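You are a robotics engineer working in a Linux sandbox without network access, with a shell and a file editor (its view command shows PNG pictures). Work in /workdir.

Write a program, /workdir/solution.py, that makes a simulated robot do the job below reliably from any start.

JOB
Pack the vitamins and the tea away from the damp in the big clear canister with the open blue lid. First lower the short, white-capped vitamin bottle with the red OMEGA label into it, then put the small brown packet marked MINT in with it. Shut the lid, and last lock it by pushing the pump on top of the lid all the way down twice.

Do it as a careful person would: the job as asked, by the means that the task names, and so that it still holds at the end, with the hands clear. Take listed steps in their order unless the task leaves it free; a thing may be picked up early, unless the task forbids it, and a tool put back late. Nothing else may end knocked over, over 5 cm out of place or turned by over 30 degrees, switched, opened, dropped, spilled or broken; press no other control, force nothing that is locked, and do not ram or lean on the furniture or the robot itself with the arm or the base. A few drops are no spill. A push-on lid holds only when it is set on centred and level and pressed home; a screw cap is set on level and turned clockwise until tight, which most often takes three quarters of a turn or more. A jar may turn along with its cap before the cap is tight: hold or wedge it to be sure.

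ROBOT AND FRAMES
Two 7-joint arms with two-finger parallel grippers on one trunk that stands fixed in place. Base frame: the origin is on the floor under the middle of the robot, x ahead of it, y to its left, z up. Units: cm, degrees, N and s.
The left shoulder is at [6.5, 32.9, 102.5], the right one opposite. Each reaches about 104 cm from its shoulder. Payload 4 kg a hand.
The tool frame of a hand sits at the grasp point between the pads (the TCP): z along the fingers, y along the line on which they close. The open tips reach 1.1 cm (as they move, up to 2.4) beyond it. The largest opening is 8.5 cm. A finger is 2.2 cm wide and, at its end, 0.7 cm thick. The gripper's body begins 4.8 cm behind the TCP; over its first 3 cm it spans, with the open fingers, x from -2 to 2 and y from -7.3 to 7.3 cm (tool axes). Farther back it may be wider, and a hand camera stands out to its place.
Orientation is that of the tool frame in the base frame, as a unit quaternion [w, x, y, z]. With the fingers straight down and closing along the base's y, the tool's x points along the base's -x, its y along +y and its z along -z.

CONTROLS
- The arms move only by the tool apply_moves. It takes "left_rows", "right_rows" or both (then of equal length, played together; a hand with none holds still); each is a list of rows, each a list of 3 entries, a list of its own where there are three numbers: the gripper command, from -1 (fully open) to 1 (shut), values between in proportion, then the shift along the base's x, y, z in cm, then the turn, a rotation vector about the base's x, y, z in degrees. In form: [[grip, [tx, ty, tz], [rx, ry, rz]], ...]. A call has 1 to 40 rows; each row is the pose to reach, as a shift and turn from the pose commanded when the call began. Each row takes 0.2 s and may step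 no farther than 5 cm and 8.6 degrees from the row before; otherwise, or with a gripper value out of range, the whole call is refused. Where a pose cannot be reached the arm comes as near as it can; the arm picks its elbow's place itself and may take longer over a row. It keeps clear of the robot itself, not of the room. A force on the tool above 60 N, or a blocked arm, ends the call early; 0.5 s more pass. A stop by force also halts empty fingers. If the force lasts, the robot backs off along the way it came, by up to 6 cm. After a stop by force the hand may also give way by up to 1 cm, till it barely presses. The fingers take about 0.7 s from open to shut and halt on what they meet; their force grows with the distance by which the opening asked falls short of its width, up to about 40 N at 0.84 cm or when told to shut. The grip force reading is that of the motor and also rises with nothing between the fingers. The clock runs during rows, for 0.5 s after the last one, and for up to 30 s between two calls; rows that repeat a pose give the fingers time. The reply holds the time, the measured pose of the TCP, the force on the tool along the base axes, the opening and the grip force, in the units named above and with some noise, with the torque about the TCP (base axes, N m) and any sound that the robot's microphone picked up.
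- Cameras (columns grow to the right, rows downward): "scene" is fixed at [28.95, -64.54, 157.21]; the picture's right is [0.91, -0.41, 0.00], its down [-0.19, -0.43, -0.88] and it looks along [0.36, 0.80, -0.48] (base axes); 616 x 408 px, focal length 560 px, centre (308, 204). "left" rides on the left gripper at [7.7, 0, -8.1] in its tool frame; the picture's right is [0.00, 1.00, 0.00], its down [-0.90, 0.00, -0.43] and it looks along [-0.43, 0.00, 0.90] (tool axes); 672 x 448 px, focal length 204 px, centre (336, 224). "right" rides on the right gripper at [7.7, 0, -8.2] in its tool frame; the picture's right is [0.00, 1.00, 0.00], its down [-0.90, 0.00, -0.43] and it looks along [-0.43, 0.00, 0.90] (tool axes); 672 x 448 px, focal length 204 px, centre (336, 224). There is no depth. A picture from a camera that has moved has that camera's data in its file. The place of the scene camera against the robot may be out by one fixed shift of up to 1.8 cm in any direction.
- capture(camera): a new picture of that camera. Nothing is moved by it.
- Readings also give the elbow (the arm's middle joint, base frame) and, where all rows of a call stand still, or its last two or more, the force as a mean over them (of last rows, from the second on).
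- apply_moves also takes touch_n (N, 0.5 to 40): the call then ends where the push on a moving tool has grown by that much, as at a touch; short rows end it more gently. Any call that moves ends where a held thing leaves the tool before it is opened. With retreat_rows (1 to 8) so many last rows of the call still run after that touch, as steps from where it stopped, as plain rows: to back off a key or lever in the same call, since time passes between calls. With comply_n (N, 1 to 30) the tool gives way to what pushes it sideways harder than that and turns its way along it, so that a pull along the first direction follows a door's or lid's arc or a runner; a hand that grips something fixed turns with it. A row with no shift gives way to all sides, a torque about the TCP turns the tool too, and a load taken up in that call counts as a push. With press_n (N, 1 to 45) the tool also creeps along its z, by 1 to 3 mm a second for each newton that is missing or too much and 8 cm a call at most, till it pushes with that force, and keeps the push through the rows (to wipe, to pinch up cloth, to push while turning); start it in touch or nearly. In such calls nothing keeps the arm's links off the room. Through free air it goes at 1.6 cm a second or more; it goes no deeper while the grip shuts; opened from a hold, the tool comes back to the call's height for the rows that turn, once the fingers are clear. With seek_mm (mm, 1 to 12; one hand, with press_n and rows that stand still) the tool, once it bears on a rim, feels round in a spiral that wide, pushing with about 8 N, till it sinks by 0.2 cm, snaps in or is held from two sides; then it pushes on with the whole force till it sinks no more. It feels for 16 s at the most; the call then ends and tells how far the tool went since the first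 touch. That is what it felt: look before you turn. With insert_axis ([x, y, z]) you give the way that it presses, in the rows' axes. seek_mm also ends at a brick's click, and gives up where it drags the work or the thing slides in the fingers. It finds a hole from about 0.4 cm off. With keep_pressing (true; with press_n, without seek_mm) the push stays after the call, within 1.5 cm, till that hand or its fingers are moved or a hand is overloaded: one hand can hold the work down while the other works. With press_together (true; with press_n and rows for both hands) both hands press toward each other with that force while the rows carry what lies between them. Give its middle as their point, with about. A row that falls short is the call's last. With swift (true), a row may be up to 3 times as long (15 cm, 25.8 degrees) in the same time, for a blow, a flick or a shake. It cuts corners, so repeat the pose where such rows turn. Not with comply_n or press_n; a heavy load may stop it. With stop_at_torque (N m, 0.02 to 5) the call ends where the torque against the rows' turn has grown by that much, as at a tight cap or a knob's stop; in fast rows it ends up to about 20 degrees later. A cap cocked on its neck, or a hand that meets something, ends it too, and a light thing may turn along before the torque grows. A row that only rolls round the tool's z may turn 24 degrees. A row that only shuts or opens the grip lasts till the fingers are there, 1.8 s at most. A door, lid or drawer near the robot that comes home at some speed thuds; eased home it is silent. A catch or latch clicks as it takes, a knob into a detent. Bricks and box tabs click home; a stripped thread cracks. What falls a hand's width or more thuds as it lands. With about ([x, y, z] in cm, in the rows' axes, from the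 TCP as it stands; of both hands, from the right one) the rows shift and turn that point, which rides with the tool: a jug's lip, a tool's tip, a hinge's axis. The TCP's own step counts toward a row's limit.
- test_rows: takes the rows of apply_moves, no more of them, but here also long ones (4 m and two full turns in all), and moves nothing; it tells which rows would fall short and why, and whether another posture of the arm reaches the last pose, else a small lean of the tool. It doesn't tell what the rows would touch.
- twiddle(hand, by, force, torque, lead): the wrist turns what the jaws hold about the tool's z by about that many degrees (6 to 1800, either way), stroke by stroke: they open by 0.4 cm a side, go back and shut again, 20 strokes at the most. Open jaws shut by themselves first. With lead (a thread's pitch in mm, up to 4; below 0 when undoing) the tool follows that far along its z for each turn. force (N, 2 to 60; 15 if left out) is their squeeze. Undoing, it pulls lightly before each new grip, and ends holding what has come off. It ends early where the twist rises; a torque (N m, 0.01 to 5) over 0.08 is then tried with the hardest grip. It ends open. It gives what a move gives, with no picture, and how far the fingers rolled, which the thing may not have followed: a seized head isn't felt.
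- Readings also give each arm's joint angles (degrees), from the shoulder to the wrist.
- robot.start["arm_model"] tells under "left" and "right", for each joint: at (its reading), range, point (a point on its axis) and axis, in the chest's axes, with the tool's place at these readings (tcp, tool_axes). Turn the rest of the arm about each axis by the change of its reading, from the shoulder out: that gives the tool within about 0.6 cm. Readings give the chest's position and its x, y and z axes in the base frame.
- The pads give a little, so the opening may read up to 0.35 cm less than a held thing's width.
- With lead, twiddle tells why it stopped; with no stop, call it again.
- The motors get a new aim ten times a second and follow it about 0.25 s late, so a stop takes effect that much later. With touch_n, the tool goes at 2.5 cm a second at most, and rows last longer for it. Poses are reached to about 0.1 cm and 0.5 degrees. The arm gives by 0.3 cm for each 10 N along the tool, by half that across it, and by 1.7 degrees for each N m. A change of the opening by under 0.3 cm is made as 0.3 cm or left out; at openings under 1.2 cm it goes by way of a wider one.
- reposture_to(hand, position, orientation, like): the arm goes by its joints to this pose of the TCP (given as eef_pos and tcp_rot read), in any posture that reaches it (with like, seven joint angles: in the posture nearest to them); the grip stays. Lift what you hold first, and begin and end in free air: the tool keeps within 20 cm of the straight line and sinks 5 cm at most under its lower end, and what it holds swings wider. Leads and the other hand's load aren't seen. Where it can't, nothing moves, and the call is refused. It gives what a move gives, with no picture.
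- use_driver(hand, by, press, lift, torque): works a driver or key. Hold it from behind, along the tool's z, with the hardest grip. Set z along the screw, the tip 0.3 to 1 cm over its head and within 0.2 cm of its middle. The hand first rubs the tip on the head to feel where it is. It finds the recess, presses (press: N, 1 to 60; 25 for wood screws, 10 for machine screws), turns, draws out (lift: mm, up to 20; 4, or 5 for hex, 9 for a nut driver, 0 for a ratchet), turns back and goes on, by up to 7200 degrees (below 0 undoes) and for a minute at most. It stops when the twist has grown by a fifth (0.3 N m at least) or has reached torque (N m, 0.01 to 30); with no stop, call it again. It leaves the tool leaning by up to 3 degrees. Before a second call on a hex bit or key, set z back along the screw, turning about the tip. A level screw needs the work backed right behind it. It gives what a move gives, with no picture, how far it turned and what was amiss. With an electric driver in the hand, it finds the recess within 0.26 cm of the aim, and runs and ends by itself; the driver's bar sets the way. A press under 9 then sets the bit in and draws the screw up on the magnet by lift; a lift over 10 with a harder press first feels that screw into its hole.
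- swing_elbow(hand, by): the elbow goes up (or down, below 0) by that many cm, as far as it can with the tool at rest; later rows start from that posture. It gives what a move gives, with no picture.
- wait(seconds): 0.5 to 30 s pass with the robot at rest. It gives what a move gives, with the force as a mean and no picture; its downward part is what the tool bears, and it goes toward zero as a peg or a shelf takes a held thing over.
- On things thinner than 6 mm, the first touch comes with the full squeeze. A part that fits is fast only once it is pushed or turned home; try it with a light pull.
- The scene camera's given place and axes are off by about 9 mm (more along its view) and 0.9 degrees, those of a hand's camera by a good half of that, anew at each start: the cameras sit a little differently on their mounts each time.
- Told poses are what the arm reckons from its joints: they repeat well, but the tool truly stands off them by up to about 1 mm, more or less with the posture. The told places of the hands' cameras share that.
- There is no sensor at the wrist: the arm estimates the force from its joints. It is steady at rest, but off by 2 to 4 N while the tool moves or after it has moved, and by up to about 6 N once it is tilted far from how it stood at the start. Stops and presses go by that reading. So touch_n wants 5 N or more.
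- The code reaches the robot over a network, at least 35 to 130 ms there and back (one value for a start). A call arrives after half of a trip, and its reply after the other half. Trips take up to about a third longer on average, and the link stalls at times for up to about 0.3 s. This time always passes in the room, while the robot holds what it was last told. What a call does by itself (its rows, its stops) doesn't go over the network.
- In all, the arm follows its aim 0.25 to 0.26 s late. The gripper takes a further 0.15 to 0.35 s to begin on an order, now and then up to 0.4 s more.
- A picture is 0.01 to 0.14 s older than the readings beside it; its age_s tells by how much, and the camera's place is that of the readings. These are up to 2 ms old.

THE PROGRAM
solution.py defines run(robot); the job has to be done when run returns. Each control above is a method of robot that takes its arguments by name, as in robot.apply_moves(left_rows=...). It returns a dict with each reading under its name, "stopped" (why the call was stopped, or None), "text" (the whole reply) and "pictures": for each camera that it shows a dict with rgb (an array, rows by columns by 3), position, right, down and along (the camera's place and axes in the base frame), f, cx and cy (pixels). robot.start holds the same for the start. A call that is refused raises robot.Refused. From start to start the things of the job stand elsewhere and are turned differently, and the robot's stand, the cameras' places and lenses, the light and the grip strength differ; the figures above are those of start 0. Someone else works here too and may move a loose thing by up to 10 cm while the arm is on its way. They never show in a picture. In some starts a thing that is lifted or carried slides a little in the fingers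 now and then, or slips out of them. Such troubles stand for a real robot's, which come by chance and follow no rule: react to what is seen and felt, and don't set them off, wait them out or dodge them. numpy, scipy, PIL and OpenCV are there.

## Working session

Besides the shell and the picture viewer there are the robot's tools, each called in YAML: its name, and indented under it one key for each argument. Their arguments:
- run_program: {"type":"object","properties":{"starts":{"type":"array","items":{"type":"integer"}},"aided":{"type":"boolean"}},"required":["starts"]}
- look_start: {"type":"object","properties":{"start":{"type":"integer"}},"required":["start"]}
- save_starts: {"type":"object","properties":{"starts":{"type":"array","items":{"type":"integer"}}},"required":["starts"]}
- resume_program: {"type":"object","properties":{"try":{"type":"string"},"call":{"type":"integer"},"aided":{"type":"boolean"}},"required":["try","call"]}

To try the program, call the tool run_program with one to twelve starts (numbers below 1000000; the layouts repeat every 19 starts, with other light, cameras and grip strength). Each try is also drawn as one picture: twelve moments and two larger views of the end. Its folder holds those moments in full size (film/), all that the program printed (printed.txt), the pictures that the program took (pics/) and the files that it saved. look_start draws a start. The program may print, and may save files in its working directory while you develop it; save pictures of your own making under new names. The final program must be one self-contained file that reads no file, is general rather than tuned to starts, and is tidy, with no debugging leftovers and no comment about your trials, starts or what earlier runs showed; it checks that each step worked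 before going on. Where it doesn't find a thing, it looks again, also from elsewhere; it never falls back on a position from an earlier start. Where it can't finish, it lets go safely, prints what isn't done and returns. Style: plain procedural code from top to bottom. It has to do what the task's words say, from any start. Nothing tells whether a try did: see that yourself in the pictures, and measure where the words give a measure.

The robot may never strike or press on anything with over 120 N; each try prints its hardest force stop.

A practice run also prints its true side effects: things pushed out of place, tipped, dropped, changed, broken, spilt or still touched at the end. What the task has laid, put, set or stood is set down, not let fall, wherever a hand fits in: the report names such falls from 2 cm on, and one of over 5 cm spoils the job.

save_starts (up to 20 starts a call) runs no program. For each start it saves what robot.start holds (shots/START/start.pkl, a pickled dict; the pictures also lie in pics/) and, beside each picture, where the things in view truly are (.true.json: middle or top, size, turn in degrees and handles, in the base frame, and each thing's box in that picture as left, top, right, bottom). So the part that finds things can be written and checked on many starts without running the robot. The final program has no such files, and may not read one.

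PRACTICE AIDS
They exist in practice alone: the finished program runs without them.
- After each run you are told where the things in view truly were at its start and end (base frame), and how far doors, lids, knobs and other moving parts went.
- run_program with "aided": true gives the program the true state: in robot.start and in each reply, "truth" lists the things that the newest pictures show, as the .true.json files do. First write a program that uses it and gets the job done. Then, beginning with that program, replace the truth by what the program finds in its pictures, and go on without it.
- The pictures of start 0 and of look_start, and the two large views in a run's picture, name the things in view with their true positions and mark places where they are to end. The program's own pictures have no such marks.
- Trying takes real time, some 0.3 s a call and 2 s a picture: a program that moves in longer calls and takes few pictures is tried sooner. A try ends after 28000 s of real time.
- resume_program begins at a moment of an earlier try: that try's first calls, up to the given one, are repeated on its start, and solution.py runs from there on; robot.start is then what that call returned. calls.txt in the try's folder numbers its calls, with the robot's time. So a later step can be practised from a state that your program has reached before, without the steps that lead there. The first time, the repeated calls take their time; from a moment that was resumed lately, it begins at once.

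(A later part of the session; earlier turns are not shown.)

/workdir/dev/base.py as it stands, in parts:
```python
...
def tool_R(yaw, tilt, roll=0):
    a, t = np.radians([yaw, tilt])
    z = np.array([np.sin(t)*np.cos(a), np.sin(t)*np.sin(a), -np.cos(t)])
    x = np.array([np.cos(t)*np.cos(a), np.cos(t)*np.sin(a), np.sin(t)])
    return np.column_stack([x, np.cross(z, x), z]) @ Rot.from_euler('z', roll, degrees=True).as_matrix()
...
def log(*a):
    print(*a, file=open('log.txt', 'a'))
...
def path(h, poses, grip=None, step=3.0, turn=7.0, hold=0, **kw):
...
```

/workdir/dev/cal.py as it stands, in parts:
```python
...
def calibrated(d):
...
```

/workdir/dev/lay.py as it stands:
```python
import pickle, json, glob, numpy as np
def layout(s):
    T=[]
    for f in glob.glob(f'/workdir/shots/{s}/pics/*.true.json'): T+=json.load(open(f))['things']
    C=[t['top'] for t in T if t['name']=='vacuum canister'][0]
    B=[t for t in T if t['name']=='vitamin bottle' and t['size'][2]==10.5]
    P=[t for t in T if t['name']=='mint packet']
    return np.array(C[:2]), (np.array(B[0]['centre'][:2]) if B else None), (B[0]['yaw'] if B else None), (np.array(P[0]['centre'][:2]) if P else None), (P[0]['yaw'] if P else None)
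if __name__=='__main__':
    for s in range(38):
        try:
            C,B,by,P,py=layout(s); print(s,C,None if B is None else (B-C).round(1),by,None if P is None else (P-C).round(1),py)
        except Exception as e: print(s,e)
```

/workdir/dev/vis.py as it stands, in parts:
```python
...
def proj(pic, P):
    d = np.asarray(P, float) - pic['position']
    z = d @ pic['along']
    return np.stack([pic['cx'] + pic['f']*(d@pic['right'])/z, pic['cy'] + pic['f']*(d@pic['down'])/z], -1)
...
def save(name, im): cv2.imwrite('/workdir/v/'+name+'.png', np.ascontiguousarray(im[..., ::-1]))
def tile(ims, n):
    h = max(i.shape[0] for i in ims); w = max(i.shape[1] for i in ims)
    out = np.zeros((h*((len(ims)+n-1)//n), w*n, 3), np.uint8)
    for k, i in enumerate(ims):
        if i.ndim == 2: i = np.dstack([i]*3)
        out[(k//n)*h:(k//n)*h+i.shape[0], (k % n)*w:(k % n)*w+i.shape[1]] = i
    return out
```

View /workdir/v/a.png

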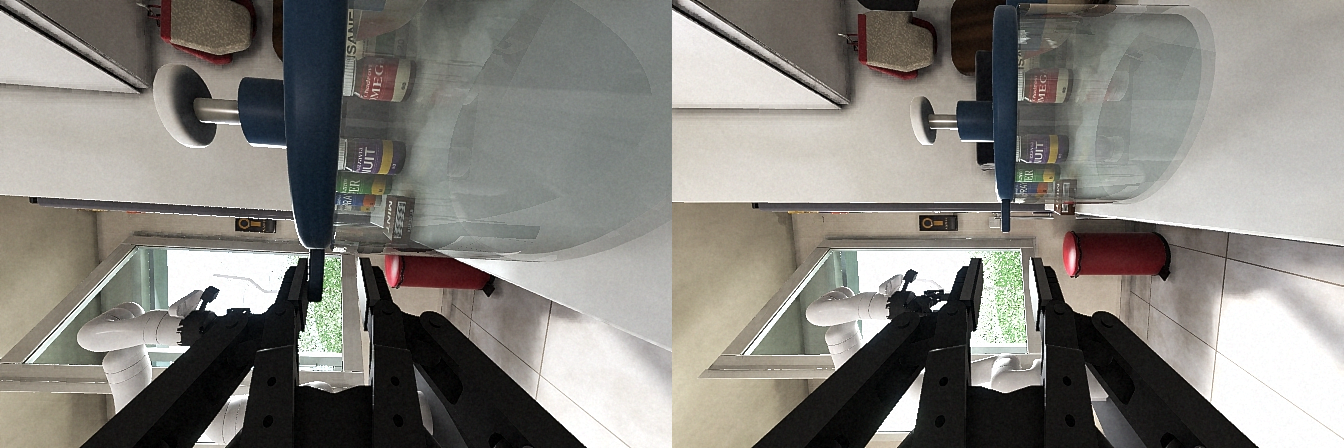

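```bash
mkdir -p /workdir/src && cd /workdir && cat > src/a_base.py <<'E'
"""Pack the OMEGA bottle and the MINT packet in the canister, shut its lid and pump twice.

The right arm does the work and its hand camera does the looking. Units are cm, degrees and N.
A pose is a pair (position, rotation matrix) in the base frame.
"""
import itertools

import cv2
import numpy as np
from scipy.optimize import least_squares
from scipy.spatial.transform import Rotation

# The robot.
UP = np.array([0.0, 0.0, 1.0])
SHOULDER = np.array([6.0, -33.0, 102.5])
UPPER_ARM, FOREARM, HAND_LENGTH = 42.0, 31.4, 31.0
CAMERA_IN_TOOL = np.array([7.7, 0.0, -8.15])
ELBOW_UP = [0, -8, 0, 90, 0, 98, 0]
WIDE_OPEN = 8.5

# The things. The canister's frame stands under its middle, with x toward the hinge.
INNER_RADIUS, OUTER_RADIUS, FLOOR, RIM = 7.1, 7.5, 0.5, 11.0
HINGE = np.array([8.4, 0.0, 12.0])
LID_RADIUS, LID_MIDDLE, TAB_END = 7.45, 8.4, 18.4
PUMP_TOP, PUMP_STROKE = 19.8, 2.5
BOTTLE_RADIUS, BOTTLE_HEIGHT, CAP_RADIUS, CAP_HEIGHT = 2.6, 10.5, 2.3, 2.0
PACKET_SIZE = np.array([6.0, 5.0, 2.5])


# ---------------------------------------------------------------- geometry

def unit(v):
    return v / np.maximum(np.linalg.norm(v, axis=-1, keepdims=True), 1e-9)


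def dot(a, b):
    return (a * b).sum(-1)


def turn(axis, angle):
    return Rotation.from_euler(axis, angle, degrees=True).as_matrix()


def heading(yaw):
    return np.array([np.cos(np.radians(yaw)), np.sin(np.radians(yaw)), 0.0])


def bearing(v):
    return np.degrees(np.arctan2(v[1], v[0]))


def tool_frame(yaw, tilt, lean=0.0):
    """Fingers swung up from straight down toward yaw, camera on top, then leant sideways."""
    return turn('z', yaw) @ turn('x', lean) @ turn('y', -tilt) @ np.diag([1.0, -1.0, -1.0])


def placed(pose, points):
    return points @ pose[1].T + pose[0]


def local(pose, points):
    return (points - pose[0]) @ pose[1]


def shifted(pose, by):
    return pose[0] + by, pose[1]


def ring(radius, z, count=24):
    a = np.arange(count) * 2 * np.pi / count
    return np.column_stack([radius * np.cos(a), radius * np.sin(a), np.full(count, z)])


def corners(low, high):
    return np.array(list(itertools.product(*zip(low, high))), float)


def along_line(points, spacing):
    points = np.array(points, float)
    return np.vstack([np.linspace(a, b, 2 + int(np.linalg.norm(b - a) / spacing))
                      for a, b in zip(points, points[1:])])


def box_edges(low, high, spacing):
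    pairs = itertools.combinations(corners(low, high), 2)
    return np.vstack([along_line([a, b], spacing) for a, b in pairs if (a != b).sum() == 1])


def swing_of(direction):
    """The shortest turn that takes straight down to a direction."""
    axis = np.cross(-UP, direction)
    return unit(axis) * np.arctan2(np.linalg.norm(axis), -direction[2])


def between(start, goal, step, step_turn):
    """Poses from start to goal. The hand spins the way round that avoids the wrist's end stop."""
    swings = [swing_of(pose[1][:, 2]) for pose in (start, goal)]
    spins = [(bearing(Rotation.from_rotvec(-swing).apply(pose[1][:, 0])) + 160) % 360 - 160
             for swing, pose in zip(swings, (start, goal))]
    angle = np.hypot(np.degrees(np.linalg.norm(swings[1] - swings[0])), spins[1] - spins[0])
    count = max(1, int(np.ceil(max(np.linalg.norm(goal[0] - start[0]) / step, angle / step_turn))))
    share = np.arange(1, count + 1)[:, None] / count
    frames = (Rotation.from_rotvec(swings[0] + share * (swings[1] - swings[0]))
              * Rotation.from_rotvec(np.radians(spins[0] + share * (spins[1] - spins[0])) * UP))
    return list(zip(start[0] + share * (goal[0] - start[0]), frames.as_matrix() * [1, -1, -1]))


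def through(poses, step, step_turn):
    return [pose for a, b in zip(poses, poses[1:]) for pose in between(a, b, step, step_turn)]


def lid_pose(canister, opening):
    """The lid's frame: origin on the hinge, the tab toward -x, the pump toward +z."""
    return placed(canister, HINGE), canister[1] @ turn('y', opening)


E
cat > src/c_plan.py <<'E'
# ---------------------------------------------------------------- room for the hand

def fingertip(width):
    return np.interp(width, [0, 2.5, 5, 6.5, 8.5], [2.4, 2.35, 2.0, 1.7, 1.1])


def hand_points(width):
    """Points on the edges of the gripper, its camera and the wrist, in the tool frame."""
    half, tip = width / 2, fingertip(width)
    knuckle = (1.0, np.interp(width, [0, 2.5, 5, 8.5], [6.1, 6.5, 6.8, 6.9]), -6.3 - 0.32 * width)
    quarter = np.vstack([
        along_line([(0, half + 0.7, tip), (1.1, half + 0.7, tip), (1.1, half, tip), (0, half, tip)], 1),
        along_line([(1.1, half + 0.7, tip), (1.1, half + 1.35, tip - 1.9),
                    (1.35, half + 3.1, tip - 4.5), knuckle, (1.95, 3.75, -9.5)], 0.7),
        along_line([(1.1, half, tip), (1.1, half, tip - 3.75), (1.95, half + 1.3, tip - 4.2),
                    (1.95, 1.3, -7.7)], 1),
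        along_line([(1.9, 0, -4.8), (1.9, 2, -4.8), (1.9, 4.2, -8)], 1.5)])
    return np.vstack([quarter * (x, y, 1) for x in (1, -1) for y in (1, -1)]
                     + [ring(3.75, z, 16) for z in (-8.5, -10.5, -13)]
                     + [ring(4.8, z, 10) for z in (-16, -20, -25, -31)]
                     + [box_edges((-5.5, -1.8, -11.4), (-3.6, 1.8, -8), 2.5),
                        box_edges((6.2, -1.3, -11), (9.8, 1.3, -7.7), 2.7),
                        box_edges((3.5, -4.5, -17), (8, 4.5, -13.5), 4.6)])


def bottle_points():
    """The bottle's outline about its middle."""
    return np.vstack([ring(BOTTLE_RADIUS, z - BOTTLE_HEIGHT / 2, 16)
                      for z in np.linspace(0, BOTTLE_HEIGHT, 6)])


def packet_points():
    return box_edges(-PACKET_SIZE / 2, PACKET_SIZE / 2, 1.0)


def gap(*overshoots):
    """Distance to a solid, from how far a point lies outside each of its square-set bounds."""
    outside = np.sqrt(sum(np.maximum(o, 0) ** 2 for o in overshoots))
    return outside + np.minimum(np.max(overshoots, axis=0), 0)


def clearance(job, poses, points, ignore=None):
    """For each tool pose, the least distance from these tool points to what stands about."""
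    world = np.array([placed(pose, points) for pose in poses], np.float32)
    x, y, z = np.moveaxis(local(job['canister'], world), -1, 0)
    gaps = [z + 0.7, gap(abs(np.hypot(x, y) - (INNER_RADIUS + OUTER_RADIUS) / 2) - 0.2, z - RIM),
            gap(abs(x - HINGE[0]) - 1.0, abs(y) - 2, abs(z - RIM) - 1.7)]
    if ignore != 'lid':
        x, y, z = np.moveaxis(local(lid_pose(job['canister'], job['opening']), world), -1, 0)
        out = np.hypot(x + LID_MIDDLE, y)
        gaps += [gap(out - LID_RADIUS, abs(z) - 0.9), gap(out - 2, abs(z - 4) - 4),
                 gap(abs(x + TAB_END / 2) - TAB_END / 2, abs(y) - 2, abs(z) - 0.6)]
    if job['bottle'] is not None and ignore != 'bottle':
        x, y, z = np.moveaxis(local(job['bottle'], world), -1, 0)
        gaps.append(gap(np.hypot(x, y) - BOTTLE_RADIUS, abs(z) - BOTTLE_HEIGHT / 2))
    if job['packet'] is not None and ignore != 'packet':
        gaps.append(gap(*np.moveaxis(abs(local(job['packet'], world)) - PACKET_SIZE / 2, -1, 0)))
    for x, y, radius, top in job['clutter']:
        gaps.append(gap(np.hypot(world[..., 0] - x, world[..., 1] - y) - radius, world[..., 2] - top))
    return np.min(gaps, axis=(0, 2))


def reachable(poses):
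    """Whether the arm, elbow up, takes each pose with its wrist clear of its stops and not straight."""
    frames = np.array([pose[1] for pose in poses])
    fingers = frames[:, :, 2]
    reach = np.array([pose[0] for pose in poses]) - HAND_LENGTH * fingers - SHOULDER
    stretch = np.linalg.norm(reach, axis=1)
    ahead = unit(reach)
    above = unit(UP - ahead * ahead[:, 2:])
    cos = np.clip((stretch ** 2 + FOREARM ** 2 - UPPER_ARM ** 2) / (2 * stretch * FOREARM), -1, 1)[:, None]
    sin = np.sqrt(1 - cos ** 2)
    forearm, below = ahead * cos - above * sin, -ahead * sin - above * cos
    twist = np.degrees(np.arctan2(dot(fingers, np.cross(forearm, below)), dot(fingers, below)))
    bend = np.degrees(np.arccos(dot(forearm, fingers)))
    roll = np.degrees(np.arctan2(dot(forearm, frames[:, :, 1]), dot(forearm, frames[:, :, 0])))
    return ((stretch > 28) & (stretch < 72.3) & (bend > 14) & (bend < 108)
            & (abs(twist) < 135) & (abs(roll) < 148))


def plan_route(job, start, goal, points, margin=1.5, ignore=None):
    """The shortest of a family of ways over and round the things, as a list of poses, or None."""
    margin = min(margin, clearance(job, [start, goal], points, ignore).min() - 0.1)
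    inward = unit((SHOULDER - (start[0] + goal[0]) / 2) * (1, 1, 0))
    asides = [up * UP + back * inward for up in (0, 3, 6, 11, 17) for back in (0, 5, 11)]
    ways = [[shifted(start, a), shifted(goal, b), goal] for a in asides for b in asides]
    ways += [[(start[0] + a, frame), (goal[0] + b, frame), shifted(goal, b), goal]
             for a in asides[::2] for b in asides[::2] for frame in (start[1], tool_frame(20, 40))]
    ways.sort(key=lambda way: 4 * len(way) + np.linalg.norm(
        np.diff([start[0]] + [pose[0] for pose in way], axis=0), axis=1).sum())
    for way in ways:
        poses = through([start] + way, 2.0, 10.0)
        away = np.array([np.linalg.norm(pose[0] - start[0]) > 0.5 for pose in poses])
        if (reachable(poses) | ~away).all() and clearance(job, poses[::3], points, ignore).min() > margin \
                and clearance(job, poses, points, ignore).min() > margin:
            return way
    return None


# ---------------------------------------------------------------- choosing grips

def make_grip(job, name, pose, width, spread):
    """A grip on a thing: where the tool stands and how the thing then lies in the tool frame."""
    thing = job[name]
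    return {'name': name, 'pose': pose, 'width': width, 'spread': spread,
            'held': (local(pose, thing[0]), pose[1].T @ thing[1])}


def rank_grips(job, grips):
    """Give each grip its best way in and the room on that way. Drop those that have none."""
    usable = []
    hands = {spread: hand_points(spread) for spread in {grip['spread'] for grip in grips}}
    for grip in itertools.compress(grips, reachable([grip['pose'] for grip in grips])):
        pose, hand = grip['pose'], hands[grip['spread']]
        room = clearance(job, [pose], hand, grip['name'])[0]
        if room < 0.25:
            continue
        ways_in = []
        for back in (-pose[1][:, 2], unit(pose[1] @ (1, 0, -1))):
            poses = [shifted(pose, back * d) for d in (1.5, 3, 4.5, 6.5)]
            if back[2] > 0.3 and reachable(poses).all():
                ways_in.append((min(room, clearance(job, poses, hand, grip['name']).min()), poses[-1]))
        if ways_in:
            grip['room'], grip['before'] = max(ways_in, key=lambda way: round(way[0], 1))
            if grip['room'] >= 0.25:
                usable.append(grip)
    return usable
E
python3 - <<'E'
import sys; sys.path.insert(0,'/workdir/dev')
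exec(open('/workdir/src/a_base.py').read()); exec(open('/workdir/src/c_plan.py').read())
from base import tool_R
print(np.abs(tool_frame(30,40)-tool_R(30,40)).max(), len(hand_points(6)))
a=(np.zeros(3),tool_frame(80,45)); b=(np.ones(3),tool_R(70,90,180))
P=between(a,b,3,7); print(len(P), np.abs(P[-1][1]-b[1]).max(), max(np.degrees(Rotation.from_matrix(x[1]@y[1].T).magnitude()) for x,y in zip([a]+P,P)))
print(placed(lid_pose((np.array([64.5,-3,91]),np.eye(3)),100),np.array([[-17.6,0,0],[-8.4,0,7.3]])))
E
```

```text
1.1102230246251565e-16 404
28 3.3306690738754696e-16 6.807884496745737
[[ 75.96  -3.   120.33]
 [ 81.55  -3.   110.  ]]
```

```bash
cd /workdir && cat >> src/c_plan.py <<'E'


def bottle_grips(job):
    """Grips on the top of the standing bottle, with the tool slanted from the robot's side."""
    top = job['bottle'][0] + UP * (BOTTLE_HEIGHT / 2 - 1.1)
    grips = []
    for yaw, tilt in itertools.product(range(-40, 131, 10), range(25, 56, 5)):
        frame = tool_frame(yaw, tilt)
        grip = make_grip(job, 'bottle', (top - 0.4 * frame[:, 2], frame), 2 * BOTTLE_RADIUS, 6.6)
        grips.append({**grip, 'kind': tilt, 'cost': abs(tilt - 35) / 40 + abs(yaw - 45) / 150})
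    return grips


def packet_grips(job):
    """Grips across two opposite sides of the packet, on whichever face it rests."""
    middle, axes = job['packet']
    upward = int(np.argmax(abs(axes[2])))
    height = PACKET_SIZE[upward]
    grips = []
    for lengthwise, across in itertools.permutations([k for k in range(3) if k != upward]):
        width = PACKET_SIZE[across]
        for sign, tilt, offset, lean in itertools.product((1, -1), range(0, 51, 10), (-1, 0, 1), (0, 9, -9)):
            yaw = bearing(sign * axes[:, lengthwise])
            upright, frame = tool_frame(yaw, tilt), tool_frame(yaw, tilt, lean)
            lowest = 0.5 + 1.1 * np.sin(np.radians(tilt)) + (width / 2 + 1) * np.sin(np.radians(abs(lean)))
            tip = (middle + heading(yaw) * (offset * (PACKET_SIZE[lengthwise] / 2 - 1.5) + tilt / 90)
                   + UP * (max(height - 1.7, lowest) - height / 2))
            if tip[2] > middle[2] + height / 2 - 0.7:
                continue
            grip = make_grip(job, 'packet', (tip - fingertip(width) * upright[:, 2], upright), width, width + 1.2)
            grips.append({**grip, 'pose': (tip - fingertip(width) * frame[:, 2], frame),
                          'kind': (across, tilt, offset, abs(lean)),
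                          'cost': abs(lean) / 15 + abs(tilt - 20) / 100})
    return grips


def load_points(grip):
    return placed(grip['held'], bottle_points() if grip['name'] == 'bottle' else packet_points())


def way_down(job, grip, pose):
    """Poses from above the rim straight down to a pose, slanted at the top if reach demands it."""
    lowest = local(job['canister'], placed(pose, load_points(grip)))[:, 2].min()
    rises = [RIM + 2.0 - lowest, 7.0, 4.5, 3.0, 1.5, 0.0]
    outward = heading(bearing(pose[0] - SHOULDER) - 90)
    for slant in (0, 6, 12):
        poses = [(pose[0] + UP * rise, Rotation.from_rotvec(
            outward * np.radians(slant) * np.clip(rise / 5 - 0.8, 0, 1)).as_matrix() @ pose[1]) for rise in rises]
        if reachable(poses).all():
            return poses
    return None


def best_way_down(job, grip, choices):
    """Of (pose, cost) choices for letting go, the one that best trades cost against room."""
    points = np.vstack([hand_points(grip['width'] + 0.5), load_points(grip)])
    poses, costs = zip(*choices)
    rooms = clearance(job, poses, points, grip['name'])
    merits = np.where(reachable(poses), 4 * np.minimum(rooms, 0.45) - costs, -np.inf)
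    best = None
    for k in np.argsort(-merits)[:20]:
        if rooms[k] < 0.1 or merits[k] == -np.inf or (best and merits[k] <= best['merit']):
            continue
        way = way_down(job, grip, poses[k])
        room = clearance(job, way, points, grip['name']).min() if way else 0
        merit = 4 * min(room, 0.45) - costs[k]
        if room >= 0.1 and (best is None or merit > best['merit']):
            best = {'way': way, 'room': room, 'merit': merit}
    return best


def bottle_placing(job, grip):
    """Stand the bottle near the wall on the robot's left, which leaves the middle for the packet."""
    middle, axes = grip['held']
    axis = axes[:, 2] * -np.sign(axes[2, 2])
    tilt = np.degrees(np.arctan2(axis[0], -axis[2]))
    hinge = bearing(job['canister'][1][:, 0])
    choices = []
    for yaw, skew, out in itertools.product(range(60, 131, 10), (-10, 0, 10), np.arange(4.1, 2.6, -0.2)):
        frame = tool_frame(hinge + yaw, tilt)
        spot = job['canister'][0] + out * heading(hinge + yaw + skew) + UP * (FLOOR + BOTTLE_HEIGHT / 2)
        choices.append(((spot - frame @ middle, frame), 1.5 * (4.1 - out) + abs(yaw + skew - 95) / 60))
    return best_way_down(job, grip, choices)


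def packet_placing(job, grip):
    """Lower the packet beside the bottle, the hand upright and in the middle of the mouth."""
    centre = job['canister'][0]
    away = bearing(centre - job['bottle'][0])
    choices = []
    for yaw, tilt, ahead, rise in itertools.product(
            (-15, 0, 15, 165, 180, 195), (-6, 0, 6), (-0.4, 0, 0.4, 0.8, 1.2), (0.0, 0.6, 1.2, 2.4)):
        frame = tool_frame(away + yaw, tilt)
        height = FLOOR - (load_points(grip) @ frame[2]).min() + rise
        fall = height + frame[2] @ grip['held'][0] - FLOOR - PACKET_SIZE[2] / 2
        spot = centre + heading(away) * ahead + heading(away + yaw) * np.sin(np.radians(tilt)) * 5 + UP * height
        choices.append(((spot, frame), 0.35 * rise + (1.0 if fall > 1.7 else 0.0)))
    return best_way_down(job, grip, choices)


def choose_grip(job, grips, placing):
    """The grip with the best mix of room at the pick-up and room in the canister, or None."""
    grips = rank_grips(job, grips)
    for grip in grips:
        grip['merit'] = 1.2 * np.sqrt(min(grip['room'], 2.0)) - grip['cost']
    best_of_kind = {}
    for grip in sorted(grips, key=lambda grip: -grip['merit']):
        best_of_kind.setdefault(grip['kind'], grip)
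    best, best_merit = None, -np.inf
    for grip in list(best_of_kind.values())[:14]:
        down = placing(job, grip) if grip['merit'] + 1.8 > best_merit else None
        if down and grip['merit'] + down['merit'] > best_merit:
            best, best_merit = grip, grip['merit'] + down['merit']
    return best
E
cat > dev/tplan.py <<'E'
import sys,time; sys.path.insert(0,'/workdir/dev')
exec(open('/workdir/src/a_base.py').read()); exec(open('/workdir/src/c_plan.py').read())
from lay import layout
np.set_printoptions(precision=1,suppress=True)
def mk(C,B,P,py):
    C3=np.r_[C,91.]
    return {'canister':(C3,np.eye(3)),'opening':100,'bottle':(np.r_[B,96.25],np.eye(3)),'packet':(np.r_[P,92.25],turn('z',py)),
     'clutter':[(C[0]+x,C[1]+y,r,91+h) for x,y,r,h in ((3.3,21.5,2.6,11),(-.5,26.5,1.9,13.5),(-3,33,1.7,14.5),(-4.3,38.5,1.7,13))]}
def ang(R): return 'yaw %4.0f tilt %2.0f'%(bearing(R[:,0]),np.degrees(np.arccos(-R[2,2])))
def bowl(job,g):
    C=job['canister'][0]; P=np.vstack([placed(p,hand_points(g['spread'])) for p in (g['pose'],g['before'])])
    return gap(np.hypot(*(P[:,:2]-C[:2]-(23.7,7)).T)-12,P[:,2]-101).min()
def one(job,v=True):
    out=[]
    for name,G,PL in (('bottle',bottle_grips,bottle_placing),('packet',packet_grips,packet_placing)):
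        t=time.time(); g=choose_grip(job,G(job),PL)
        if g is None: out.append(name+' NONE'); job['bottle']=(job['canister'][0]+(0,3.9,5.75),np.eye(3)); continue
        d=PL(job,g); p=d['way'][-1]; c=placed(p,g['held'][0])
        pts=np.vstack([hand_points(g['width']),load_points(g)])
        r=plan_route(job,shifted(g['pose'],UP*1.5),d['way'][0],pts,1.5,name)
        out.append('%s %s %s room %.1f bowl %.1f| %s at %s z%.1f room %.2f %s %.1fs'%(name[0],ang(g['pose'][1]),g['kind'] if name=='packet' else '',g['room'],bowl(job,g),ang(p[1]),c-job['canister'][0],p[0][2],d['room'],'NOROUTE' if r is None else len(r),time.time()-t))
        job[name]=(c,p[1]@g['held'][1])
    return out
if __name__=='__main__':
  for s in range(19):
    C,B,by,P,py=layout(s); print(s,'\n   '.join(one(mk(C,B,P,py))))
E
python3 dev/tplan.py
```

```text
0 b yaw   40 tilt 40  room 1.3 bowl 2.2| yaw  100 tilt 40 at [-0.7  3.8  5.8] z101.2 room 0.40 NOROUTE 0.4s
   p yaw  -19 tilt 40 (1, 40, -1, 0) room 1.1 bowl 12.0| yaw  -80 tilt  6 at [ 0.5 -2.8  3.2] z96.8 room 0.40 3 0.6s
1 b yaw   30 tilt 35  room 2.1 bowl -0.3| yaw  100 tilt 35 at [-0.7  3.8  5.8] z101.2 room 0.44 4 0.2s
   p yaw  -16 tilt 40 (0, 40, -1, 0) room 1.4 bowl 13.5| yaw  -80 tilt  6 at [ 0.3 -2.   2.9] z96.0 room 0.22 3 1.6s
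2 b yaw   30 tilt 35  room 2.1 bowl -0.3| yaw   90 tilt 35 at [0.  3.9 5.8] z101.2 room 0.44 3 0.1s
   p yaw   -9 tilt 40 (1, 40, -1, 0) room 1.1 bowl 12.9| yaw  -90 tilt  6 at [ 0.  -2.8  3.2] z96.8 room 0.40 3 0.6s
3 b yaw   30 tilt 35  room 2.1 bowl -0.3| yaw   90 tilt 35 at [0.  3.9 5.8] z101.2 room 0.44 3 0.1s
   p yaw  -13 tilt 50 (0, 50, -1, 0) room 0.3 bowl 11.0| yaw  -90 tilt  6 at [ 0.  -1.8  3.1] z96.3 room 0.23 3 0.3s
4 b yaw   40 tilt 35  room 2.1 bowl -0.5| yaw   90 tilt 35 at [0.  3.9 5.8] z101.2 room 0.44 3 0.2s
   p yaw   29 tilt 20 (1, 20, -1, 0) room 1.4 bowl 15.3| yaw  -90 tilt  0 at [ 0.  -2.5  3.3] z96.4 room 0.34 3 2.0s
5 b yaw   30 tilt 40  room 1.6 bowl -0.4| yaw  100 tilt 40 at [-0.7  3.8  5.8] z101.2 room 0.40 3 0.1s
   p yaw   -7 tilt 30 (1, 30, -1, 0) room 1.4 bowl 17.4| yaw  -80 tilt  0 at [ 0.4 -2.3  3.1] z96.5 room 0.33 3 2.0s
6 b yaw   40 tilt 35  room 2.1 bowl 3.2| yaw   90 tilt 35 at [0.  3.9 5.8] z101.2 room 0.44 NOROUTE 0.5s
   p yaw    0 tilt 30 (0, 30, -1, 0) room 1.5 bowl 13.5| yaw  -90 tilt  6 at [ 0.  -2.2  2.7] z95.5 room 0.22 4 2.0s
7 b yaw   40 tilt 35  room 2.1 bowl -0.5| yaw   90 tilt 35 at [0.  3.9 5.8] z101.2 room 0.44 4 0.2s
   p yaw  -38 tilt 40 (1, 40, -1, 0) room 1.2 bowl 12.6| yaw  -90 tilt  6 at [ 0.  -2.8  3.2] z96.8 room 0.40 4 1.1s
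8 b yaw   40 tilt 35  room 2.1 bowl -0.5| yaw   90 tilt 35 at [0.  3.9 5.8] z101.2 room 0.44 4 0.2s
   p yaw  -23 tilt 40 (1, 40, -1, 0) room 0.8 bowl 11.9| yaw  -90 tilt  6 at [ 0.  -2.8  3.2] z96.8 room 0.40 4 0.5s
9 b yaw   30 tilt 35  room 2.1 bowl -0.3| yaw   90 tilt 35 at [0.  3.9 5.8] z101.2 room 0.44 3 0.1s
   p yaw   -1 tilt 20 (0, 20, -1, 0) room 1.5 bowl 14.4| yaw  -90 tilt  6 at [ 0.  -2.4  2.3] z94.9 room 0.20 3 2.0s
10 b yaw   30 tilt 35  room 1.9 bowl 2.5| yaw   90 tilt 35 at [0.  3.9 5.8] z101.2 room 0.44 3 0.2s
   p yaw    5 tilt 20 (0, 20, -1, 0) room 1.5 bowl 12.5| yaw  -90 tilt  6 at [ 0.  -2.4  2.3] z94.9 room 0.20 3 2.0s
11 b yaw   30 tilt 35  room 2.1 bowl 3.6| yaw   90 tilt 35 at [0.  3.9 5.8] z101.2 room 0.44 NOROUTE 0.5s
   p yaw   15 tilt 40 (1, 40, -1, 0) room 1.4 bowl 18.4| yaw  -90 tilt  6 at [ 0.  -2.8  3.2] z96.8 room 0.40 4 2.1s
12 b yaw   50 tilt 35  room 0.4 bowl 3.6| yaw   90 tilt 35 at [0.  3.9 5.8] z101.2 room 0.44 4 0.2s
   p yaw    0 tilt 30 (0, 30, -1, 0) room 1.5 bowl 13.5| yaw  -90 tilt  6 at [ 0.  -2.2  2.7] z95.5 room 0.22 3 2.0s
13 b yaw   30 tilt 35  room 0.8 bowl 2.8| yaw   90 tilt 35 at [0.  3.9 5.8] z101.2 room 0.44 3 0.2s
   p yaw  -14 tilt 20 (0, 20, -1, 0) room 1.5 bowl 14.4| yaw  -90 tilt  6 at [ 0.  -2.4  2.3] z94.9 room 0.20 3 2.1s
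14 b yaw   30 tilt 35  room 2.1 bowl 2.7| yaw   90 tilt 35 at [0.  3.9 5.8] z101.2 room 0.44 4 0.2s
   p yaw  -77 tilt 22 (1, 20, 1, 9) room 1.4 bowl 7.8| yaw   90 tilt  0 at [ 0.  -2.5  2.7] z95.3 room 0.20 3 1.4s
15 b yaw   40 tilt 35  room 2.1 bowl -0.5| yaw   90 tilt 35 at [0.  3.9 5.8] z101.2 room 0.44 3 0.3s
   p yaw  -63 tilt 30 (1, 30, -1, 0) room 1.4 bowl 16.1| yaw  -90 tilt  0 at [ 0.  -2.3  3.1] z96.5 room 0.34 3 2.1s
16 b yaw   40 tilt 35  room 2.1 bowl -0.5| yaw   90 tilt 35 at [0.  3.9 5.8] z101.2 room 0.44 3 0.3s
   p yaw  -53 tilt 22 (1, 20, 0, 9) room 0.7 bowl 4.3| yaw   90 tilt  6 at [ 0.  -2.2  2.9] z96.0 room 0.26 NOROUTE 1.2s
17 b yaw   30 tilt 35  room 2.1 bowl -0.3| yaw  100 tilt 35 at [-0.7  3.8  5.8] z101.2 room 0.44 4 0.2s
   p yaw   -7 tilt 40 (1, 40, -1, 0) room 1.4 bowl 14.3| yaw  -80 tilt  6 at [ 0.5 -2.8  3.2] z96.8 room 0.40 3 0.6s
18 b yaw   20 tilt 30  room 1.0 bowl 2.7| yaw   90 tilt 30 at [0.  3.9 5.8] z101.2 room 0.48 4 0.2s
   p yaw   60 tilt 40 (1, 40, -1, 0) room 1.3 bowl 14.0| yaw  -90 tilt  6 at [ 0.  -2.8  3.2] z96.8 room 0.40 4 2.1s
```

```bash
cd /workdir && cat > dev/tst.py <<'E'
import sys,time,itertools; sys.path.insert(0,'/workdir/dev')
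from cal import *
from lay import layout
def flat(s,img,O,h,n,sc):
    M=np.column_stack([[1/sc,0,0],[0,1/sc,0],np.r_[O,h]-s['position']])
    H=s['K']@s['R'].T@M
    return cv2.warpPerspective(img,H,(n,n),flags=cv2.INTER_LINEAR|cv2.WARP_INVERSE_MAP)
ims=[]
for st in (0,22,11,12):
    sh=calibrated(f'007_start{st}')[1:]; C=layout(st)[0]; O=C+(-12,-10); n=250; sc=5
    t=time.time()
    G=[cv2.GaussianBlur(np.log(s['g'].astype(np.float32)+25),(0,0),0.6) for s in sh]
    hs=np.arange(90.2,110,0.4); out=[]
    bl=lambda a: cv2.boxFilter(a,-1,(7,7))
    for h in hs:
        A=[flat(s,g,O,h,n,sc) for s,g in zip(sh,G)]; V=[cv2.erode(flat(s,mask,O,h,n,sc),np.ones((7,7)))==255 for s in sh]
        m=[bl(a) for a in A]; w=[v/np.sqrt(bl(a*a)-u*u+0.03**2) for a,u,v in zip(A,m,V)]
        N=np.array([(bl(A[i]*A[j])-m[i]*m[j])*w[i]*w[j] for i,j in itertools.combinations(range(len(sh)),2)])
        out.append(np.partition(N,-6,axis=0)[-6:].mean(0))
    out=np.array(out); best=out.max(0); H=hs[out.argmax(0)]
    print(time.time()-t)
    col=cv2.applyColorMap(((H-90)*12.5).astype(np.uint8),cv2.COLORMAP_TURBO)[...,::-1]
    ims+=[cv2.resize(np.rot90((col*(best>th)[...,None]).astype(np.uint8))[:,::-1].copy(),None,fx=2,fy=2,interpolation=0) for th in (0.7,0.82)]
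save('a',tile(ims,4))
E
python3 dev/tst.py
```

```text
0.8922014236450195
0.8960933685302734
0.8816659450531006
0.8811564445495605
```

View /workdir/v/a.png

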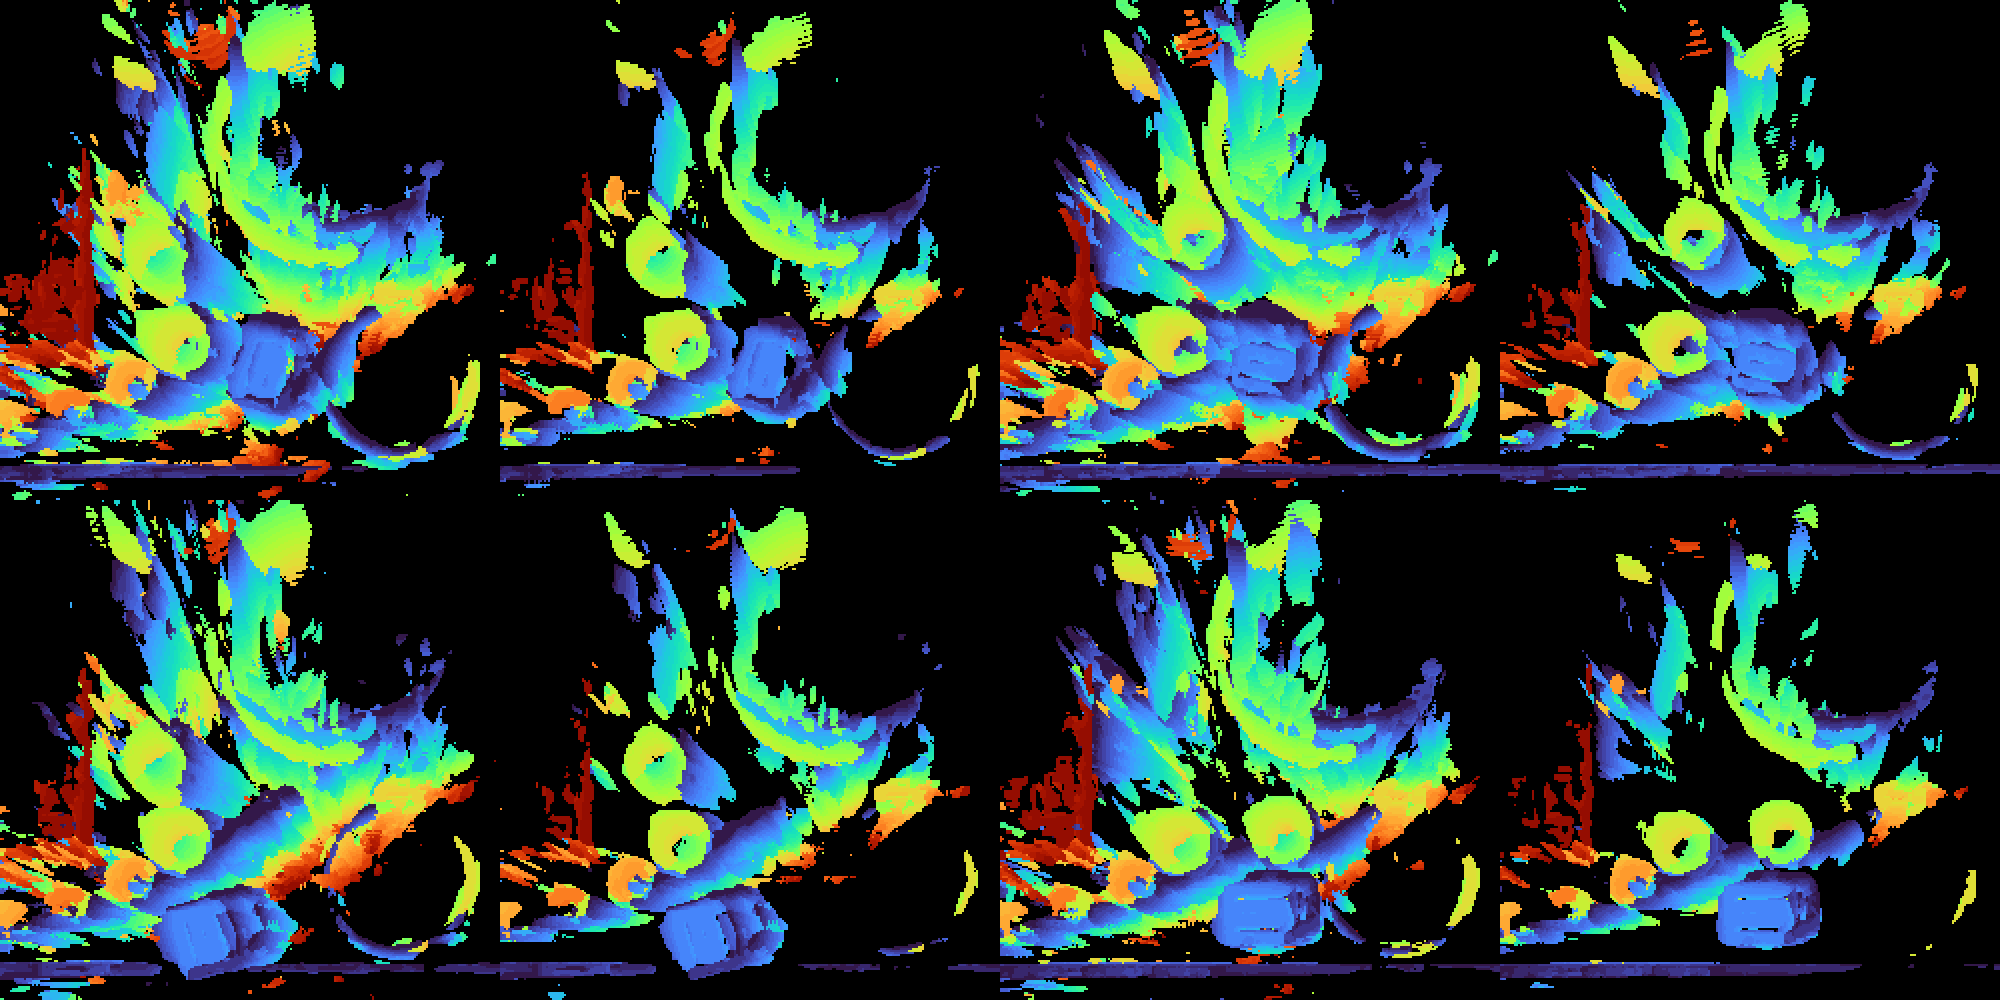

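```bash
cd /workdir && cat > dev/tst.py <<'E'
import sys,time,itertools; sys.path.insert(0,'/workdir/dev')
from cal import *
from lay import layout
def flat(s,img,O,h,n,sc):
    M=np.column_stack([[1/sc,0,0],[0,1/sc,0],np.r_[O,h]-s['position']])
    H=s['K']@s['R'].T@M
    return cv2.warpPerspective(img,H,(n,n),flags=cv2.INTER_LINEAR|cv2.WARP_INVERSE_MAP)
ims=[]
for st in (0,22,11,12):
    sh=calibrated(f'007_start{st}')[1:]; C=layout(st)[0]; O=C+(-12,-10); n=250; sc=5
    t=time.time()
    G=[cv2.GaussianBlur(np.log(s['g'].astype(np.float32)+25),(0,0),0.6) for s in sh]
    hs=np.arange(90.2,114,0.4); out=[]
    bl=lambda a: cv2.boxFilter(a,-1,(7,7))
    for h in hs:
        A=[flat(s,g,O,h,n,sc) for s,g in zip(sh,G)]; V=[cv2.erode(flat(s,mask,O,h,n,sc),np.ones((7,7)))==255 for s in sh]
        m=[bl(a) for a in A]; w=[v/np.sqrt(bl(a*a)-u*u+0.02**2) for a,u,v in zip(A,m,V)]
        N=np.array([(bl(A[i]*A[j])-m[i]*m[j])*w[i]*w[j] for i,j in itertools.combinations(range(len(sh)),2)])
        out.append(np.partition(N,-10,axis=0)[-10:].mean(0))
    out=np.array(out)
    k,j,i=np.nonzero(out>0.6); sco=out[k,j,i]; P=np.c_[O[0]+i/sc,O[1]+j/sc,hs[k]]
    votes=np.zeros(len(P)); 
    for s in sh:
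        uv=np.round(proj(s,P)-0.5).astype(int); ok=(uv>=0).all(1)&(uv<[672,448]).all(1)
        b=np.zeros((448,672),np.float32); np.maximum.at(b,(uv[ok,1],uv[ok,0]),sco[ok]); b=cv2.dilate(b,np.ones((2,2)))
        votes[ok]+=sco[ok]>=b[uv[ok,1],uv[ok,0]]-0.015
    print(time.time()-t,len(P))
    for th in (4,6):
        H=np.zeros((n,n)); ok=(votes>=th)&(sco>0.7); np.maximum.at(H,(j[ok],i[ok]),P[ok,2])
        col=cv2.applyColorMap((np.maximum(H-90,0)*10.5).astype(np.uint8),cv2.COLORMAP_TURBO)[...,::-1]
        ims+=[cv2.resize(np.rot90((col*(H>0)[...,None]).astype(np.uint8))[:,::-1].copy(),None,fx=2,fy=2,interpolation=0)]
save('a',tile(ims,4))
E
python3 dev/tst.py
```

```text
1.4036033153533936 343994
1.334134578704834 345491
1.3605515956878662 322173
1.2613883018493652 303710
```

View /workdir/v/a.png

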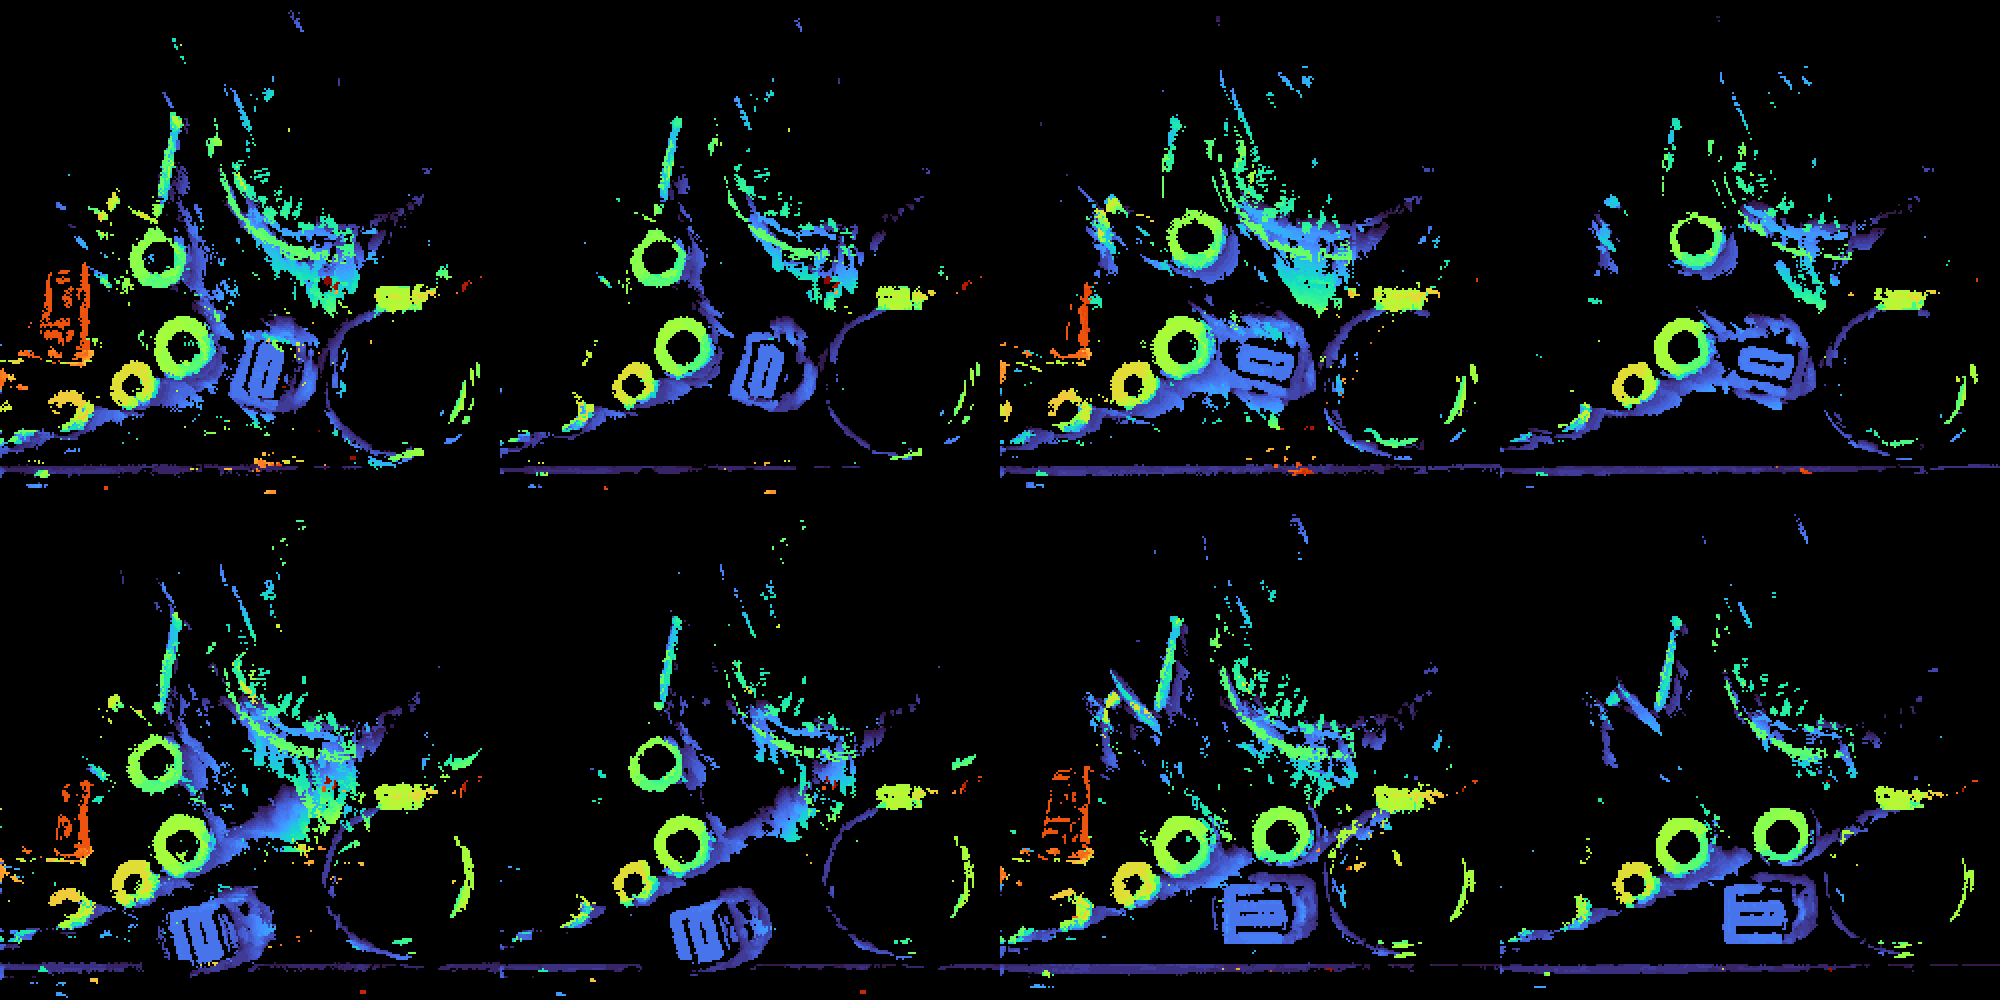

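```bash
cd /workdir && python3 - <<'E'
s=open('src/c_plan.py').read()
a=s.index('def plan_route'); b=s.index('# ---------------------------------------------------------------- choosing')
s=s[:a]+'''def plan_route(job, start, goal, points, ignore=None):
    """A short and roomy way to the goal, as a list of poses, or None."""
    least = min(0.25, clearance(job, [start, goal], points, ignore).min() - 0.05)

    def length(a, b):
        return np.linalg.norm(a[0] - b[0])

    def cost(*way):
        poses = through(way, 2.0, 10.0)
        if not all(fits or length(pose, start) < 3 for pose, fits in zip(poses, reachable(poses))):
            return np.inf
        rooms = clearance(job, poses, points, ignore)
        if rooms.min() < least:
            return np.inf
        return sum(map(length, way, way[1:])) + 12 * (np.maximum(2.0 - rooms, 0) ** 2).sum()

    best, best_cost = [goal], cost(start, goal)
    if best_cost < length(start, goal) + 6:
        return best
    asides = [np.zeros(3)] + [rise * UP for rise in (3, 7, 12, 18)]
    asides += [rise * UP + out * heading(yaw) for yaw in range(90, 301, 30)
               for out, rise in ((4, 3), (4, 8), (8, 3), (8, 12), (14, 7))]
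    exits = [(cost(start, pose), pose) for pose in (shifted(start, a) for a in asides)]
    entries = [(cost(pose, goal), pose) for pose in (shifted(goal, a) for a in asides)]
    pairs = sorted(((c + d, a, b) for c, a in exits for d, b in entries if c + d < np.inf),
                   key=lambda pair: pair[0] + length(*pair[1:]))
    hub = (job['canister'][0] + (-14, -6, 33), tool_frame(20, 30))
    for ends, a, b in pairs[:120] + pairs[120::25]:
        for middle in ([a, b], [a, hub, b]):
            if ends + sum(map(length, middle, middle[1:])) < best_cost - 2:
                total = ends + cost(*middle)
                if total < best_cost:
                    best, best_cost = middle + [goal], total
    return best if best_cost < np.inf else None


'''+s[b:]
s=s.replace("""    for x, y, radius, top in job['clutter']:""","""    for x, y, radius, top in job['others']:""")
open('src/c_plan.py','w').write(s)
s=open('dev/tplan.py').read().replace("'clutter':[","'others':[(C[0]+23.7,C[1]+7,11.4,100.5)]+[").replace(",pts,1.5,name)",",pts,name)").replace(".T)-12,",".T)-11.4,")
open('dev/tplan.py','w').write(s)
E
python3 dev/tplan.py | grep ' b '
```

```text
0 b yaw   40 tilt 40  room 1.3 bowl 2.7| yaw  100 tilt 40 at [-0.7  3.8  5.8] z101.2 room 0.40 3 0.2s
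1 b yaw   20 tilt 35  room 0.4 bowl 0.3| yaw  100 tilt 35 at [-0.7  3.8  5.8] z101.2 room 0.44 3 0.2s
2 b yaw   20 tilt 35  room 0.4 bowl 0.3| yaw   90 tilt 35 at [0.  3.9 5.8] z101.2 room 0.44 3 0.3s
3 b yaw   20 tilt 35  room 0.4 bowl 0.3| yaw   90 tilt 35 at [0.  3.9 5.8] z101.2 room 0.44 3 0.3s
4 b yaw  -10 tilt 35  room 1.0 bowl 1.0| yaw   90 tilt 35 at [0.  3.9 5.8] z101.2 room 0.44 3 0.3s
5 b yaw   20 tilt 45  room 0.5 bowl 0.4| yaw  100 tilt 45 at [-0.7  3.8  5.8] z101.2 room 0.38 3 0.2s
6 b yaw   40 tilt 35  room 2.1 bowl 3.7| yaw   90 tilt 35 at [0.  3.9 5.8] z101.2 room 0.44 3 0.3s
7 b yaw    0 tilt 35  room 0.6 bowl 0.6| yaw   90 tilt 35 at [0.  3.9 5.8] z101.2 room 0.44 3 0.3s
8 b yaw    0 tilt 35  room 0.6 bowl 0.6| yaw   90 tilt 35 at [0.  3.9 5.8] z101.2 room 0.44 3 0.3s
9 b yaw   20 tilt 35  room 0.4 bowl 0.3| yaw   90 tilt 35 at [0.  3.9 5.8] z101.2 room 0.44 3 0.3s
10 b yaw   30 tilt 35  room 1.9 bowl 3.0| yaw   90 tilt 35 at [0.  3.9 5.8] z101.2 room 0.44 3 0.3s
11 b yaw   30 tilt 35  room 2.1 bowl 4.1| yaw   90 tilt 35 at [0.  3.9 5.8] z101.2 room 0.44 3 0.3s
12 b yaw   50 tilt 35  room 0.4 bowl 4.2| yaw   90 tilt 35 at [0.  3.9 5.8] z101.2 room 0.44 3 0.2s
13 b yaw   30 tilt 35  room 0.8 bowl 3.4| yaw   90 tilt 35 at [0.  3.9 5.8] z101.2 room 0.44 3 0.3s
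14 b yaw   30 tilt 35  room 2.1 bowl 3.3| yaw   90 tilt 35 at [0.  3.9 5.8] z101.2 room 0.44 3 0.3s
15 b yaw  -10 tilt 35  room 1.0 bowl 1.0| yaw   90 tilt 35 at [0.  3.9 5.8] z101.2 room 0.44 3 0.3s
16 b yaw  -10 tilt 35  room 1.0 bowl 1.0| yaw   90 tilt 35 at [0.  3.9 5.8] z101.2 room 0.44 3 0.3s
17 b yaw    0 tilt 35  room 0.6 bowl 0.6| yaw  100 tilt 35 at [-0.7  3.8  5.8] z101.2 room 0.44 3 0.2s
18 b yaw   20 tilt 30  room 1.0 bowl 3.3| yaw   90 tilt 30 at [0.  3.9 5.8] z101.2 room 0.48 3 0.3s
```

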